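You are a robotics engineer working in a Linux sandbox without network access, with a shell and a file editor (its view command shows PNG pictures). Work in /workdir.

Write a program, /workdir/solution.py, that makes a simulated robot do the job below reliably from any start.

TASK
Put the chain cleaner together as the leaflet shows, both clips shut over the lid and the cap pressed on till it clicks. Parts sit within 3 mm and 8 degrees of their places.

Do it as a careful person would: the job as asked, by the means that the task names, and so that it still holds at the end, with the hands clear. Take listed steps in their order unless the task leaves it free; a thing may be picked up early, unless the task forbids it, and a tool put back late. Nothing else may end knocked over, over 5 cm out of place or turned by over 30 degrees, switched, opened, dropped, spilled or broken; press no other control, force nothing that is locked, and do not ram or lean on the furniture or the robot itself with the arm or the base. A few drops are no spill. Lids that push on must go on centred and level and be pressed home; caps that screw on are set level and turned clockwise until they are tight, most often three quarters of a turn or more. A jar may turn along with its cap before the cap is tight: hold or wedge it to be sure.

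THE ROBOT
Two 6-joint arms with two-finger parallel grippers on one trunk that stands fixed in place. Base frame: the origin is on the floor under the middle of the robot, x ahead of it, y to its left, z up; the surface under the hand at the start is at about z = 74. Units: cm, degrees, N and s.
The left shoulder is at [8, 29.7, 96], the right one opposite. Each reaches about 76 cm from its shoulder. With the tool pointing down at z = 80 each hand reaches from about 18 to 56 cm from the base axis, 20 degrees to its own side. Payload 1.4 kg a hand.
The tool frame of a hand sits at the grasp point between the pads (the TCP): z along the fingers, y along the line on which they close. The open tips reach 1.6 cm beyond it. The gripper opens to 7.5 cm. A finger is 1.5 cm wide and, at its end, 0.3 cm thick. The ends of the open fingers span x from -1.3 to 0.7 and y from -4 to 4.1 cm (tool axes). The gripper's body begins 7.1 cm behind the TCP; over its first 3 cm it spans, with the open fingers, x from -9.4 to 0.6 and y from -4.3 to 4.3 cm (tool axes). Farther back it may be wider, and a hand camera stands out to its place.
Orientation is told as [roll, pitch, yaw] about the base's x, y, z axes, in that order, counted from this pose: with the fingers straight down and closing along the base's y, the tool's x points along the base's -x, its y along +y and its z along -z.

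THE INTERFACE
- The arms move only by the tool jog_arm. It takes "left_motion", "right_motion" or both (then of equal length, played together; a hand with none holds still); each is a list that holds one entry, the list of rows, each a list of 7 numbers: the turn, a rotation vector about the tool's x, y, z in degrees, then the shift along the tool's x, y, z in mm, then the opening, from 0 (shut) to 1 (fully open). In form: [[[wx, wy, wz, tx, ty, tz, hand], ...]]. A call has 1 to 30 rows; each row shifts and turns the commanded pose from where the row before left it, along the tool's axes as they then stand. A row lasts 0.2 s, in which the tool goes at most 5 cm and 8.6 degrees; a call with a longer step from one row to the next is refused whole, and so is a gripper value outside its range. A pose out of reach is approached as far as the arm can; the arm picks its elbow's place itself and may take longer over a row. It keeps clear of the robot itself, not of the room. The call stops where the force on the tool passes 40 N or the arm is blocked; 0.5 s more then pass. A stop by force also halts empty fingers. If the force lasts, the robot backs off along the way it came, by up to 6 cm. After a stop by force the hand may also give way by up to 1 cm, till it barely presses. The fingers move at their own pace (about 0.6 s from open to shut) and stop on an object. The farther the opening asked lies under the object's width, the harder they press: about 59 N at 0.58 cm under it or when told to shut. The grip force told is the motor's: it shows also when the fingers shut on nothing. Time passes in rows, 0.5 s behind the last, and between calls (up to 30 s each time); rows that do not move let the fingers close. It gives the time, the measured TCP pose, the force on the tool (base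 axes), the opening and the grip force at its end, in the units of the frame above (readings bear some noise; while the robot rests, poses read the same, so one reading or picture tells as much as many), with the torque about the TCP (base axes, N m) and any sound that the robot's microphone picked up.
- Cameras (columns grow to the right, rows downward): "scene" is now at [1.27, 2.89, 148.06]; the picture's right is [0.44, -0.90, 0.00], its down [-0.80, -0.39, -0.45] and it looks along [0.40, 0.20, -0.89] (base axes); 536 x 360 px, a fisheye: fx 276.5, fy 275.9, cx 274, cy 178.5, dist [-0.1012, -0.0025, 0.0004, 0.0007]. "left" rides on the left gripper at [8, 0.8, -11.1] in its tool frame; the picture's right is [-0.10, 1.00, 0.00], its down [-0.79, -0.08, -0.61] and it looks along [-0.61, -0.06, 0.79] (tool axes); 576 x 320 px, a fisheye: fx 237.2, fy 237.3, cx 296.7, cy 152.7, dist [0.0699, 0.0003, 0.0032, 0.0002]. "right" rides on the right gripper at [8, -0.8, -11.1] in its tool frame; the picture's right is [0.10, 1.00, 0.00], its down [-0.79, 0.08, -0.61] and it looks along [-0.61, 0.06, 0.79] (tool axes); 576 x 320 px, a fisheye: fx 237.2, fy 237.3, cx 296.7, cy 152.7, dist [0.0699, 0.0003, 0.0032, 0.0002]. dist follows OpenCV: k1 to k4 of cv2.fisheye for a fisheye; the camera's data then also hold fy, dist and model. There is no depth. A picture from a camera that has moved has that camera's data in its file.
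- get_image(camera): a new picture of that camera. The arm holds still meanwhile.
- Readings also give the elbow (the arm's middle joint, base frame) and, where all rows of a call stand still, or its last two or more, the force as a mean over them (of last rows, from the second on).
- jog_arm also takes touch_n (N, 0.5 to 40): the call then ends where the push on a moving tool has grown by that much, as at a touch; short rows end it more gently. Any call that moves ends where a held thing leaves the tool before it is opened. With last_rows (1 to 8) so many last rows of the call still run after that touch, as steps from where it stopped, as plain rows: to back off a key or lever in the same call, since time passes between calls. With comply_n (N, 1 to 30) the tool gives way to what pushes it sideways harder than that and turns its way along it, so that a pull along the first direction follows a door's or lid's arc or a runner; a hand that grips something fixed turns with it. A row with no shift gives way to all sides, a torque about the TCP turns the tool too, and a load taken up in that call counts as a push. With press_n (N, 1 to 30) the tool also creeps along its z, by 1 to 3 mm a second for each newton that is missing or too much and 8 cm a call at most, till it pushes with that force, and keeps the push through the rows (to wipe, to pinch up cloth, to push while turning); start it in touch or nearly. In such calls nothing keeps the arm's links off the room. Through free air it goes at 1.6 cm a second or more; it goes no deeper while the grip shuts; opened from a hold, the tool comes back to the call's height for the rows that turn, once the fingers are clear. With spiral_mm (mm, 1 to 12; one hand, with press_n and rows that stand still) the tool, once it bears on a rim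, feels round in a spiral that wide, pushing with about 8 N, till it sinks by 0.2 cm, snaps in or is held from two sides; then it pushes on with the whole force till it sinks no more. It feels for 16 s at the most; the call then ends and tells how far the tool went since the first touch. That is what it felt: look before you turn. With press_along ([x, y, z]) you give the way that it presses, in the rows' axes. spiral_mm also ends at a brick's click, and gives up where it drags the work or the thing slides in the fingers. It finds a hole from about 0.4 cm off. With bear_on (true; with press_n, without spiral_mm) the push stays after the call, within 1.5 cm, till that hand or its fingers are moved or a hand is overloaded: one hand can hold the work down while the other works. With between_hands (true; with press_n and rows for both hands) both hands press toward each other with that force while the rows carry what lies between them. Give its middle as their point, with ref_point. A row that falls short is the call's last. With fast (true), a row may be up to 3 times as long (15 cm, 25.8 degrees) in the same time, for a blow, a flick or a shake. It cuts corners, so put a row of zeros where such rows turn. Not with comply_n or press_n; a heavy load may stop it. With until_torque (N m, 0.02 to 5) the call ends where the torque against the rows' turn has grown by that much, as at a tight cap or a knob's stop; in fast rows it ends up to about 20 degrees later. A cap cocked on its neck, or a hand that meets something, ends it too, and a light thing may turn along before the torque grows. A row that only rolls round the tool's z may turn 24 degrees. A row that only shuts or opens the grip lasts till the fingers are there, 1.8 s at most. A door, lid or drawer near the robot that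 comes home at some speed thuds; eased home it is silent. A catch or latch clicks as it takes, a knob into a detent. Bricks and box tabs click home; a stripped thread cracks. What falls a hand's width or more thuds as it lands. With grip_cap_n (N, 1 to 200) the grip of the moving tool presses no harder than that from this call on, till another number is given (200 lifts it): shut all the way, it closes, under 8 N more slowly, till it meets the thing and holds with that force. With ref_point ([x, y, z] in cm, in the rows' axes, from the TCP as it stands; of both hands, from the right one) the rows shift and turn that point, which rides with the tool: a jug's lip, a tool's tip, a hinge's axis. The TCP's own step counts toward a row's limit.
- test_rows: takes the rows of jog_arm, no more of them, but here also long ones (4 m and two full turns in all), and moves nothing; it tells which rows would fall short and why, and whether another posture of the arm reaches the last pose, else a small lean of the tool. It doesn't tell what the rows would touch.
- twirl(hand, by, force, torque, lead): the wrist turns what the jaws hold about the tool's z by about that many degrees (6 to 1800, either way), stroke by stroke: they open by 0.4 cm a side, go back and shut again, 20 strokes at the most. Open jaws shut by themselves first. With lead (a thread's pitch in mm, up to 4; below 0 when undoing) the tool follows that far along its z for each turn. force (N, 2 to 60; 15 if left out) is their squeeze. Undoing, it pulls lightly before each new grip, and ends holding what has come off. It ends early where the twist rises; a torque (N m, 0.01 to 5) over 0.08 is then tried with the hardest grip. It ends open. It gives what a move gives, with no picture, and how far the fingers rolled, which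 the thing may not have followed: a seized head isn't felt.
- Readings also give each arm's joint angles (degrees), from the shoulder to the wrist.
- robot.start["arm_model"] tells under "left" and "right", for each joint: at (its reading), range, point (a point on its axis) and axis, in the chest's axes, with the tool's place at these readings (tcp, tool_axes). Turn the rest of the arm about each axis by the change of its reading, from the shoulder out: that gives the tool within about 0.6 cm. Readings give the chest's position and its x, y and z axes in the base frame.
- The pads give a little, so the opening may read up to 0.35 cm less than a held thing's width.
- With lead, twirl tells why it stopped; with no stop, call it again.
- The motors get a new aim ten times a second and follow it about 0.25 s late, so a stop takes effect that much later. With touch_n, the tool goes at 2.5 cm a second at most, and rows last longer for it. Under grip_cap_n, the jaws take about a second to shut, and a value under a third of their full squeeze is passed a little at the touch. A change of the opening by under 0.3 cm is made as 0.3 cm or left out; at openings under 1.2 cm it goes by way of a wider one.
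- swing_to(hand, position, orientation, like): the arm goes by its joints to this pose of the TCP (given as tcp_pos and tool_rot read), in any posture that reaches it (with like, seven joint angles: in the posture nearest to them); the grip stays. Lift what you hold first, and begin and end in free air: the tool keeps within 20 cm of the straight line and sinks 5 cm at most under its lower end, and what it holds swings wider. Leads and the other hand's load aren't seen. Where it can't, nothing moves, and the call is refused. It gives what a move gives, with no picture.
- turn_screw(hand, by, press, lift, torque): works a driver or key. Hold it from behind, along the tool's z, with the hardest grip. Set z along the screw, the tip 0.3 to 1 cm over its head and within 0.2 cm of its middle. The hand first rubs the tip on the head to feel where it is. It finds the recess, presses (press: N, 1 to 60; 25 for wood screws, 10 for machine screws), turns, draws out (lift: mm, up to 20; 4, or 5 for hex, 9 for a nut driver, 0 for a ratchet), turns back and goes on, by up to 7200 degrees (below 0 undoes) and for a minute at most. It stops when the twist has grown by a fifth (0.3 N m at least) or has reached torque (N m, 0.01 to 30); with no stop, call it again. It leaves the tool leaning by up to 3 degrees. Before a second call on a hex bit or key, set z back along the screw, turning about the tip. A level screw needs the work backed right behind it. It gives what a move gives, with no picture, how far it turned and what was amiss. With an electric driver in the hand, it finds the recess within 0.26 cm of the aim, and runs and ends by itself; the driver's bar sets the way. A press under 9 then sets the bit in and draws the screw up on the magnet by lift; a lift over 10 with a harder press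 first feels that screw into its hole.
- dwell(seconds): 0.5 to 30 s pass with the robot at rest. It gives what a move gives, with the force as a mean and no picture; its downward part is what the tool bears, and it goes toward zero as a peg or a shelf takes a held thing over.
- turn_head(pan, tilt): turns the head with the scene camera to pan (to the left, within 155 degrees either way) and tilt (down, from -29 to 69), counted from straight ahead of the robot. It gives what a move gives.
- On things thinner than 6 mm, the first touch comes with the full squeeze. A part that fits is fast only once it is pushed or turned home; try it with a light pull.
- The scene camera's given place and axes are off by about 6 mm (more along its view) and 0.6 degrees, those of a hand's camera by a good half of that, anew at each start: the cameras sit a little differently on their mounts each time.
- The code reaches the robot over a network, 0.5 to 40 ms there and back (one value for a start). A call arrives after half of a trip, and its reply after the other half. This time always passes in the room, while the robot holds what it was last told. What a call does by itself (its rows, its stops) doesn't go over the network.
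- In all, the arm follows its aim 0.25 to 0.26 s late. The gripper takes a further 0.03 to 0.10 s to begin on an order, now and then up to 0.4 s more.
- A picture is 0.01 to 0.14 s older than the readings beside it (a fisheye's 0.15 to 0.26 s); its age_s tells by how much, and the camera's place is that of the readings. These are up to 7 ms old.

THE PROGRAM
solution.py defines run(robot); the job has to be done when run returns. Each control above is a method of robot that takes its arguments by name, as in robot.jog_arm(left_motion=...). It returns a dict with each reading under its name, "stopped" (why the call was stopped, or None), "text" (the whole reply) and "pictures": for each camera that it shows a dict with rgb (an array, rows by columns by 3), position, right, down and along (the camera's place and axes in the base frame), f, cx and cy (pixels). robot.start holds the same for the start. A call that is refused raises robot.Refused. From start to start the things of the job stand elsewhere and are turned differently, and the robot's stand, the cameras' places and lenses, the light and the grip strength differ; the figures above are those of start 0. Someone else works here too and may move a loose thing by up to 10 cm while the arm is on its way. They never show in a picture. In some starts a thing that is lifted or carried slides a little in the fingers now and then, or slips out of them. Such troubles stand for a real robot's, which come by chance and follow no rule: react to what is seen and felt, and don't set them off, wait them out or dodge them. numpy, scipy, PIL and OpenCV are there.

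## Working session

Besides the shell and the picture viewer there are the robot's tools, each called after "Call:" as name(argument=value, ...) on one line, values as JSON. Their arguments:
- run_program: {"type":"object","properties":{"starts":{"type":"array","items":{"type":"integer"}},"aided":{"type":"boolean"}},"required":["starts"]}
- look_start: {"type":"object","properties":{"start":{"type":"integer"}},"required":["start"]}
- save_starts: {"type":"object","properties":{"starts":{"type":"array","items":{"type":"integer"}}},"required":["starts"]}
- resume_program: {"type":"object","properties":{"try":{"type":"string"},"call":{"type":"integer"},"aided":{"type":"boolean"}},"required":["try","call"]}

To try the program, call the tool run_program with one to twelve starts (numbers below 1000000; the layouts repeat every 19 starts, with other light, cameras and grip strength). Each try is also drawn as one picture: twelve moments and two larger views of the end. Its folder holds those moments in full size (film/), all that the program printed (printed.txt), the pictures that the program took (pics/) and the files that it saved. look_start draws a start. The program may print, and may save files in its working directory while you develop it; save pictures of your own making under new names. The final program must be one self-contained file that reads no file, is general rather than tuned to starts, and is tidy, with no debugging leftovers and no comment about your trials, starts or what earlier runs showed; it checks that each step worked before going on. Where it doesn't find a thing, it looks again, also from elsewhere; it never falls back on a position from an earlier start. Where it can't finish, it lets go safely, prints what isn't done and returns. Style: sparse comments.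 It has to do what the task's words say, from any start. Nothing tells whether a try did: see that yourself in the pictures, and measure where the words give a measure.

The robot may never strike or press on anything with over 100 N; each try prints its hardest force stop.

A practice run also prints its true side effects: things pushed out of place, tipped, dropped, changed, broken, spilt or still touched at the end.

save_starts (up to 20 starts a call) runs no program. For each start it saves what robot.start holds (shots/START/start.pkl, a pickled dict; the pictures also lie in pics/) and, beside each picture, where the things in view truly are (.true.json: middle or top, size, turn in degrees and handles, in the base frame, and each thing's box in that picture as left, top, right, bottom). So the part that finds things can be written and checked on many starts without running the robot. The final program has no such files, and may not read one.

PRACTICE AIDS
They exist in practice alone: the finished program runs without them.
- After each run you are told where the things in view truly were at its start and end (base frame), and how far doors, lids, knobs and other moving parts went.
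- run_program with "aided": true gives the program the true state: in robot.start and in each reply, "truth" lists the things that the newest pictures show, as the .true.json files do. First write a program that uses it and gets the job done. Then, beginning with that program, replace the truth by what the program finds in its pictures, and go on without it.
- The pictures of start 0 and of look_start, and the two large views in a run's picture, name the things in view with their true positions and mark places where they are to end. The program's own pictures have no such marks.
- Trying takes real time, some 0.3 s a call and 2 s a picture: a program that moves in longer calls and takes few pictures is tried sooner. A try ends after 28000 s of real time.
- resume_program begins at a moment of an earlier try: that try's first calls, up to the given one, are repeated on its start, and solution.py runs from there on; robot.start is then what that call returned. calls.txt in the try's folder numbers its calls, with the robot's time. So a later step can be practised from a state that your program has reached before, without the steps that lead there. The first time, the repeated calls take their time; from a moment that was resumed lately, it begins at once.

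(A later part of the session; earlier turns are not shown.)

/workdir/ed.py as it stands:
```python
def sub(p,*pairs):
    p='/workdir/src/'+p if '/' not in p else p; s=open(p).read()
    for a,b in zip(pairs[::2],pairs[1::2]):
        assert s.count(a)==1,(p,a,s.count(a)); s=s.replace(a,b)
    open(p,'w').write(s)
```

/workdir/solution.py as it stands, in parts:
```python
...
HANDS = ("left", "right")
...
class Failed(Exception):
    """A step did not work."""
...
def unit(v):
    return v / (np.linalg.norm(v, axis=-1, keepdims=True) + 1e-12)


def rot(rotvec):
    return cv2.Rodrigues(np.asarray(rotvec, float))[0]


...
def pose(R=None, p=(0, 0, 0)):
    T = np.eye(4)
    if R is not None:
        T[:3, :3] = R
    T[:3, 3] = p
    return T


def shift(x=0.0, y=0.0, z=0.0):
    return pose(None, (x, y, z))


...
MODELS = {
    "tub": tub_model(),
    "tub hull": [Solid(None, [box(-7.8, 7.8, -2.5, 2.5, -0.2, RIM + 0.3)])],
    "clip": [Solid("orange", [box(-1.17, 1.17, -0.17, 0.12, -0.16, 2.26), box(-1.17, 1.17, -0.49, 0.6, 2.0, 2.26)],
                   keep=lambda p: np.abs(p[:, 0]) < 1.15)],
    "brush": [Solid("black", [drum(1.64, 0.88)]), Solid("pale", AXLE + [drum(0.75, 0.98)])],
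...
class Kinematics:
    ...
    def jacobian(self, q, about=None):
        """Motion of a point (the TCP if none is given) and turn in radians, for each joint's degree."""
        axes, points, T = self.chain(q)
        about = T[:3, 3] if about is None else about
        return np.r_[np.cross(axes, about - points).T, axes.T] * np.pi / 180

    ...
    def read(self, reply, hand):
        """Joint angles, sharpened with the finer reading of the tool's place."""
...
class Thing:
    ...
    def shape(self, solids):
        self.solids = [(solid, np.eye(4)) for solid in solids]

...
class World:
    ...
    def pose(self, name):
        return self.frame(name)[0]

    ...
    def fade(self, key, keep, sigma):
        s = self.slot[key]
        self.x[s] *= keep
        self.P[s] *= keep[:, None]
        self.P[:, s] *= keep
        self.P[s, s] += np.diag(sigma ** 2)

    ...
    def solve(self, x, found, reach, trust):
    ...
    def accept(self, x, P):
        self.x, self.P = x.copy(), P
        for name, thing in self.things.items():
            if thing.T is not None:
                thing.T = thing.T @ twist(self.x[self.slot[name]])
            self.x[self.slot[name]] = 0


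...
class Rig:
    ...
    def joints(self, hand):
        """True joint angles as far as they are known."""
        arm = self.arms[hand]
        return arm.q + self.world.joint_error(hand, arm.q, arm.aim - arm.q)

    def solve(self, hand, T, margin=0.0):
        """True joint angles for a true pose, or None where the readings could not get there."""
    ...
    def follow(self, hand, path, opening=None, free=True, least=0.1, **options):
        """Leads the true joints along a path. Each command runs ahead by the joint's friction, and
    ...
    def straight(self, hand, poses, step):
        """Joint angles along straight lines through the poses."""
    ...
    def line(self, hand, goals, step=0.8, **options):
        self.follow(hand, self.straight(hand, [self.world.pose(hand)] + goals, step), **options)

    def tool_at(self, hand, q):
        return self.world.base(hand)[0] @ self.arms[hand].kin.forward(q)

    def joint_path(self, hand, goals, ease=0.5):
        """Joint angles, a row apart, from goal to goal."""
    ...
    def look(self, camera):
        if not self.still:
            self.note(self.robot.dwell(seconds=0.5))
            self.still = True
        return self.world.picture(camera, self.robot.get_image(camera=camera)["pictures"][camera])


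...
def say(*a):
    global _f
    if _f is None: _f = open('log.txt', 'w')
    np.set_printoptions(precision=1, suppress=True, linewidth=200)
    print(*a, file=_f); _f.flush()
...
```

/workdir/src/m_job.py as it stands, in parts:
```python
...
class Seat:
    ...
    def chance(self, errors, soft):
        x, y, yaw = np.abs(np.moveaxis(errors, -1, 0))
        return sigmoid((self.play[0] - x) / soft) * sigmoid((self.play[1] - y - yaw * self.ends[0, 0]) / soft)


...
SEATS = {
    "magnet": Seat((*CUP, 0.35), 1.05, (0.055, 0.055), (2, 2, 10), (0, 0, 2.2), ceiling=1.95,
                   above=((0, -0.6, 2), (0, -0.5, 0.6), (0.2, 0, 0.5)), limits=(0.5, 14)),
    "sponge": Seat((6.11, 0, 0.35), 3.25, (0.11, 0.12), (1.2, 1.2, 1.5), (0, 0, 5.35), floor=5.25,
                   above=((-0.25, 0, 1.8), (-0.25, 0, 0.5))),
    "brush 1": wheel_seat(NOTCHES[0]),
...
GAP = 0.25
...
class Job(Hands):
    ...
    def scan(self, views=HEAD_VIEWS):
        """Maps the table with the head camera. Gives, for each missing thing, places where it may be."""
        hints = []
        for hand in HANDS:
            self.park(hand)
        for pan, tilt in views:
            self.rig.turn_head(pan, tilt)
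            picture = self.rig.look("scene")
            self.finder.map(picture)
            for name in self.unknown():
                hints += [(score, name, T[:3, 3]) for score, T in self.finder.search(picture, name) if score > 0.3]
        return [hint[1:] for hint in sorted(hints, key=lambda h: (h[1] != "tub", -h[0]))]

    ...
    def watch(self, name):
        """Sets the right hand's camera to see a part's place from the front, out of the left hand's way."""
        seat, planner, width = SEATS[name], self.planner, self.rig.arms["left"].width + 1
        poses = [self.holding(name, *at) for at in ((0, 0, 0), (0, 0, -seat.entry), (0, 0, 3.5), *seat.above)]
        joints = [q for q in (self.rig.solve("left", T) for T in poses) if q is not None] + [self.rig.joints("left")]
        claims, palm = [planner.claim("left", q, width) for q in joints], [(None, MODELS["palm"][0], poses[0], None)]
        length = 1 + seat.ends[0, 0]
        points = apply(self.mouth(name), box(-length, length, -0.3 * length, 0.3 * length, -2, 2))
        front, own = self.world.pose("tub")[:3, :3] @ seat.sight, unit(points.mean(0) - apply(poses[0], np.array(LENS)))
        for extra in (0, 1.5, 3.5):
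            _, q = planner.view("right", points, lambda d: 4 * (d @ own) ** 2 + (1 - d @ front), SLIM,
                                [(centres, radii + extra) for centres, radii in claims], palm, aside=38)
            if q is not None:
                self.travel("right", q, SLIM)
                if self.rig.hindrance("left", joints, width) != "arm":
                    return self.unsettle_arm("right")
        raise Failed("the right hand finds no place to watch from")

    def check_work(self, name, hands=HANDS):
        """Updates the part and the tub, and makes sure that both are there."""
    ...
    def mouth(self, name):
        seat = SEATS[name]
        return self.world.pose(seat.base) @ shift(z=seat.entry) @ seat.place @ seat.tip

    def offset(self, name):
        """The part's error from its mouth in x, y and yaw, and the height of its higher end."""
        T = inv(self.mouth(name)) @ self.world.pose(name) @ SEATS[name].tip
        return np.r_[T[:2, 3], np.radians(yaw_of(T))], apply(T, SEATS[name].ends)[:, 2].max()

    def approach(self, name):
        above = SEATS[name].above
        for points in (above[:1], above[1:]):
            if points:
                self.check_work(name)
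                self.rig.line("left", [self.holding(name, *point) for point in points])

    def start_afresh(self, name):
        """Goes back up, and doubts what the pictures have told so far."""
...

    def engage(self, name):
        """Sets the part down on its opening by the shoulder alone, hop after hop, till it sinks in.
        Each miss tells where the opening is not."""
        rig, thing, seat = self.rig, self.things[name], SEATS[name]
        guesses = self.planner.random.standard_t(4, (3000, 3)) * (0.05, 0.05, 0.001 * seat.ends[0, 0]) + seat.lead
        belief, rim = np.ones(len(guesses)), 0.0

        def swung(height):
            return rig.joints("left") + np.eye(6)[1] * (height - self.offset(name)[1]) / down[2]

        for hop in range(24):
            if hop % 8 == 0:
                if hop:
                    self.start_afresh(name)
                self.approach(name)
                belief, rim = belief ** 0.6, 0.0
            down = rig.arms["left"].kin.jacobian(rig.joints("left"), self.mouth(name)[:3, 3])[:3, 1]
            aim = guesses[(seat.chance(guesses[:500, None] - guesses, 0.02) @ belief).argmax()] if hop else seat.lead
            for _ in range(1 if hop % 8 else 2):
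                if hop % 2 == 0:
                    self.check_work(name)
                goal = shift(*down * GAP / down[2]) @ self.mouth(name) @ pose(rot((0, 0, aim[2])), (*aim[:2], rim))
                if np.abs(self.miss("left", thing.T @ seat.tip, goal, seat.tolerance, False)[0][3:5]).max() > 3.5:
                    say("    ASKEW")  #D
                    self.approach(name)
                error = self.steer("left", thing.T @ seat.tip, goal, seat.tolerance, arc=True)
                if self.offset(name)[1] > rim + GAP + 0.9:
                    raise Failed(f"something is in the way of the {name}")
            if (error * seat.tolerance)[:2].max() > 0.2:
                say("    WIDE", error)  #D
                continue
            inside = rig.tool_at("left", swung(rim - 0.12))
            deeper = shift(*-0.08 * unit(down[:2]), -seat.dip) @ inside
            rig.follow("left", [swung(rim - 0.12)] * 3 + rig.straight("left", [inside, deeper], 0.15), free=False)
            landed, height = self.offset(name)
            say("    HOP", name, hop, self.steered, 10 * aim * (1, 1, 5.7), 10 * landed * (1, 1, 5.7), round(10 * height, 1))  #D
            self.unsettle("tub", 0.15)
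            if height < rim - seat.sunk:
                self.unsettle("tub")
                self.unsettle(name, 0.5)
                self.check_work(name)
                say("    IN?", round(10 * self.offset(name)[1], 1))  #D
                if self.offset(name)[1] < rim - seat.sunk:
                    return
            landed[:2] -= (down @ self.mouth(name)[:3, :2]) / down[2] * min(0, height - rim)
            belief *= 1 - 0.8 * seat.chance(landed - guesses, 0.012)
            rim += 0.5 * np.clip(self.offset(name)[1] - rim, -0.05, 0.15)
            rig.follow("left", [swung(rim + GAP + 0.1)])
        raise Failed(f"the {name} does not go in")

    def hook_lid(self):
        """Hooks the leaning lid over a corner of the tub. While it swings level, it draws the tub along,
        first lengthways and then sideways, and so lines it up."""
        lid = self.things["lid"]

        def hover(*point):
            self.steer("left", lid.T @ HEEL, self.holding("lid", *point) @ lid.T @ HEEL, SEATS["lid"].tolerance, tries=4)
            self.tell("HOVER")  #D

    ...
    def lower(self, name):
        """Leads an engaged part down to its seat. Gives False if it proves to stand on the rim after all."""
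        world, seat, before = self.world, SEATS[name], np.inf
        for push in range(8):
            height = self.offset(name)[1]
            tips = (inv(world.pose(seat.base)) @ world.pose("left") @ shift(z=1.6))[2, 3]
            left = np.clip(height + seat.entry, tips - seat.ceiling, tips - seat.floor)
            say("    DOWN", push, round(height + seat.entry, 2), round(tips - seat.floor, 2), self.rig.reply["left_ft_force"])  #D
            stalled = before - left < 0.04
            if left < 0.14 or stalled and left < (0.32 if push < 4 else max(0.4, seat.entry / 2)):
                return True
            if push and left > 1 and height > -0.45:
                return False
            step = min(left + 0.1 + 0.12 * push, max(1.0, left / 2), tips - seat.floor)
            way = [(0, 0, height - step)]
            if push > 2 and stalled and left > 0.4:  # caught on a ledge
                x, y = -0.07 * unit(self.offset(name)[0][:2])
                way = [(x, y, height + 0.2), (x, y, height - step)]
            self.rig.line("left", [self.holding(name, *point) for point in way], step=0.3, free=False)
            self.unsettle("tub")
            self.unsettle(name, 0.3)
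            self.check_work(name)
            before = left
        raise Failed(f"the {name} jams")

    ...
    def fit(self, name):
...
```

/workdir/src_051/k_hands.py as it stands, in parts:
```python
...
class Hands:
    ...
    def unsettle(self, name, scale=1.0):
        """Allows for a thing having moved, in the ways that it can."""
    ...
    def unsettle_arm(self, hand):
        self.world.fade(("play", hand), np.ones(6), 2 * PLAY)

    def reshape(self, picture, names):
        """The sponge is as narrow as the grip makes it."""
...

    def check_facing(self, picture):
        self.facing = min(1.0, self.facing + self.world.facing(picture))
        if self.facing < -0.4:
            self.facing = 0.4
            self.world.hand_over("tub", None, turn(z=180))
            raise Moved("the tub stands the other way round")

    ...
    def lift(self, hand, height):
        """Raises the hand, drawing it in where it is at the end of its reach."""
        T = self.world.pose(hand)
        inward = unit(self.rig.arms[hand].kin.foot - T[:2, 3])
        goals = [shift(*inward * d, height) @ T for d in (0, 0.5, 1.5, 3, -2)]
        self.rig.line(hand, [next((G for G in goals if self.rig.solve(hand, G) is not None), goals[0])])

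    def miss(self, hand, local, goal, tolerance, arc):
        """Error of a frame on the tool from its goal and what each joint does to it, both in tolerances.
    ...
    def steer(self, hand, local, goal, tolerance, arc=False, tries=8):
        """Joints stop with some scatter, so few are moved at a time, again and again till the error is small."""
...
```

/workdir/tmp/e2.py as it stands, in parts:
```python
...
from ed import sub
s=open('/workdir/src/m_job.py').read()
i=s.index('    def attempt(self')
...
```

```bash
cd /workdir && cat > e1.py <<'E'
from ed import sub
s=open('src/m_job.py').read()
a=s.index('    def engage(self, name):'); b=s.index('    def hook_lid(self):')
s=s[:a]+'''    def engage(self, name):
        """Feels for the opening with the part. Each miss tells where the opening is not."""
        seat = SEATS[name]
        guesses = self.planner.random.standard_t(4, (3000, 3)) * (0.05, 0.05, 0.001 * seat.ends[0, 0]) + seat.lead
        belief = np.ones(len(guesses))
        for _ in range(3):
            self.approach(name)
            if self.hop(name, guesses, belief):
                return
            self.start_afresh(name)
            belief **= 0.6
        raise Failed(f"the {name} does not go in")

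    def hop(self, name, guesses, belief):
        """Sets the part down by the shoulder alone, on one likely place after another. Tells whether it sank in."""
        rig, thing, seat, rim = self.rig, self.things[name], SEATS[name], 0.0

        def swung(height):
            return rig.joints("left") + np.eye(6)[1] * (height - self.offset(name)[1]) / down[2]

        for hop in range(8):
            down = rig.arms["left"].kin.jacobian(rig.joints("left"), self.mouth(name)[:3, 3])[:3, 1]
            aim = seat.lead if belief.min() == 1 else guesses[(seat.chance(guesses[:500, None] - guesses, 0.02) @ belief).argmax()]
            for _ in range(1 if hop else 2):
                if hop % 2 == 0:
                    self.check_work(name)
                goal = shift(*down * GAP / down[2]) @ self.mouth(name) @ pose(rot((0, 0, aim[2])), (*aim[:2], rim))
                if np.abs(self.miss("left", thing.T @ seat.tip, goal, seat.tolerance, False)[0][3:5]).max() > 3.5:
                    say("    ASKEW")  #D
                    self.approach(name)
                error = self.steer("left", thing.T @ seat.tip, goal, seat.tolerance, arc=True)
                if self.offset(name)[1] > rim + GAP + 0.9:
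                    raise Failed(f"something is in the way of the {name}")
            if (error * seat.tolerance)[:2].max() > 0.2:
                say("    WIDE", error)  #D
                return False
            inside = rig.tool_at("left", swung(rim - 0.12))
            deeper = shift(*-0.08 * unit(down[:2]), -seat.dip) @ inside
            rig.follow("left", [swung(rim - 0.12)] * 3 + rig.straight("left", [inside, deeper], 0.15), free=False)
            landed, height = self.offset(name)
            say("    HOP", name, hop, self.steered, 10 * aim * (1, 1, 5.7), 10 * landed * (1, 1, 5.7), round(10 * height, 1))  #D
            self.unsettle("tub", 0.15)
            if height < rim - seat.sunk:
                self.unsettle("tub")
                self.unsettle(name, 0.5)
                self.check_work(name)
                say("    IN?", round(10 * self.offset(name)[1], 1))  #D
                if self.offset(name)[1] < rim - seat.sunk:
                    return True
            landed[:2] -= (down @ self.mouth(name)[:3, :2]) / down[2] * min(0, height - rim)
            belief *= 1 - 0.8 * seat.chance(landed - guesses, 0.012)
            rim += 0.5 * np.clip(self.offset(name)[1] - rim, -0.05, 0.15)
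            rig.follow("left", [swung(rim + GAP + 0.1)])
        return False

'''+s[b:]
open('src/m_job.py','w').write(s)
sub('src/m_job.py','''            if push and left > 1 and height > -0.45:''','''            if push and left > min(1, 0.7 * seat.entry) and height > -0.45:''',
'''                    return self.unsettle_arm("right")
''','''                    self.unsettle_arm("right")
                    return self.realign("right", name, seat.base)
''',
'''        for hand in HANDS:
            self.unsettle_arm(hand)

''','''        for hand in HANDS:
            self.unsettle_arm(hand)
        self.check_work(name, ["left"])
        self.realign("right", name, SEATS[name].base)

''')
sub('src/k_hands.py','''    def check_facing(self, picture):''','''    def realign(self, hand, *names):
        """Puts an arm's errors in doubt again, if its camera's picture then fits clearly better."""
        world, picture, before = self.world, self.rig.look(hand), self.world.P.copy()
        self.reshape(picture, names)
        plain = world.fit(picture, [hand, *names])[2]
        world.fade(("arm", hand), np.ones(15), np.r_[[2.0] * 6, [0] * 9])
        x, P, share = world.fit(picture, [hand, *names], False, world.fit(picture, [hand, *names])[0])
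        gains = [(share[name] or 0) - max(0.3, plain[name] or 0) for name in names]
        say("      REALIGN", plain, gains) if sum(gains) > 0.15 else 0  #D
        world.accept(*(x, P) if sum(gains) > 0.15 and min(gains) > -0.03 else (world.x, before))
        self.things["paddle"].shape(MODELS["paddle"])

    def check_facing(self, picture):''',
'''        """Raises the hand, drawing it in where it is at the end of its reach."""
        T = self.world.pose(hand)
        inward = unit(self.rig.arms[hand].kin.foot - T[:2, 3])
        goals = [shift(*inward * d, height) @ T for d in (0, 0.5, 1.5, 3, -2)]
        self.rig.line(hand, [next((G for G in goals if self.rig.solve(hand, G) is not None), goals[0])])
''','''        """Raises the hand: straight, drawn in where it is at the end of its reach, or else by the shoulder alone."""
        rig, T = self.rig, self.world.pose(hand)
        inward = rig.arms[hand].kin.foot - T[:2, 3]
        for margin, d in ((0, 0), (0, 0.5), (0, 1.5), (0, 3), (0, -2), (-1, 0)):
            goal = shift(*unit(inward) * d, height) @ T
            if rig.solve(hand, goal, margin) is not None:
                return rig.line(hand, [goal])
        rig.follow(hand, rig.joint_path(hand, [rig.joints(hand) - np.eye(6)[1] * np.degrees(height / np.linalg.norm(inward))]))
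''')
E
python e1.py && ./build.sh && python -c "import ast;ast.parse(open('solution.py').read())"; cat exp.py; cat src/z_run.py
```

```text
def verdict(job):
    job.rig.turn_head(28, 60); job.rig.look('scene'); tr = true_things(job.rig.robot.truth)
    if 'tub' not in tr: return say('VERDICT no truth')
    u = tr['tub']; R = turn(z=-u[1])[:3, :3]; bad = []
    for n in SEATS:
        place = SEATS[n].place if n != 'cap' else SEATS['lid'].place @ SEATS['cap'].place
        want = apply(place, np.array(_MID.get(KINDS[n], (0, 0, 0.))))
        c = [(10 * (R @ (t[0] - u[0]) + _MID["tub"] - want), t[2]) for k, t in tr.items() if KINDS[k] == KINDS[n]]
        bad.append(f'{n} {min(c, key=lambda e: np.linalg.norm(e[0]))}' if c else n + ' unseen')
    say('VERDICT', u, *bad)
def run(robot):
    job=begin(robot); t0=_time.process_time(); w0=_time.time()
    try:
        left_over, reason = job.assemble()
        job.attempt(job.withdraw, tries=3)
        say('ALL DONE' if not left_over else f'NOT DONE {left_over} {reason}')
        verdict(job)
    except Exception: say(_tb.format_exc())
    say('cpu',round(_time.process_time()-t0),'wall',round(_time.time()-w0),'calls',job.rig.robot.n)
    save()


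def run(robot):
    job = Job(robot)
    left_over, reason = job.assemble()
    try:
        job.attempt(job.withdraw, tries=3)
    except Failed as problem:
        print(f"The hands could not be cleared: {problem}.")
    if left_over:
        print(f"Not done: {', '.join(left_over)} ({reason}).")
```

```bash
cd /workdir && sed -i 's/self.realign("right", name, seat.base)/self.realign("right", name, "tub")/; s/self.realign("right", name, SEATS\[name\].base)/self.realign("right", name, "tub")/' src/m_job.py && ./build.sh && grep -n "realign" solution.py
```

```text
1666:    def realign(self, hand, *names):
2064:                    return self.realign("right", name, "tub")
2104:        self.realign("right", name, "tub")
```

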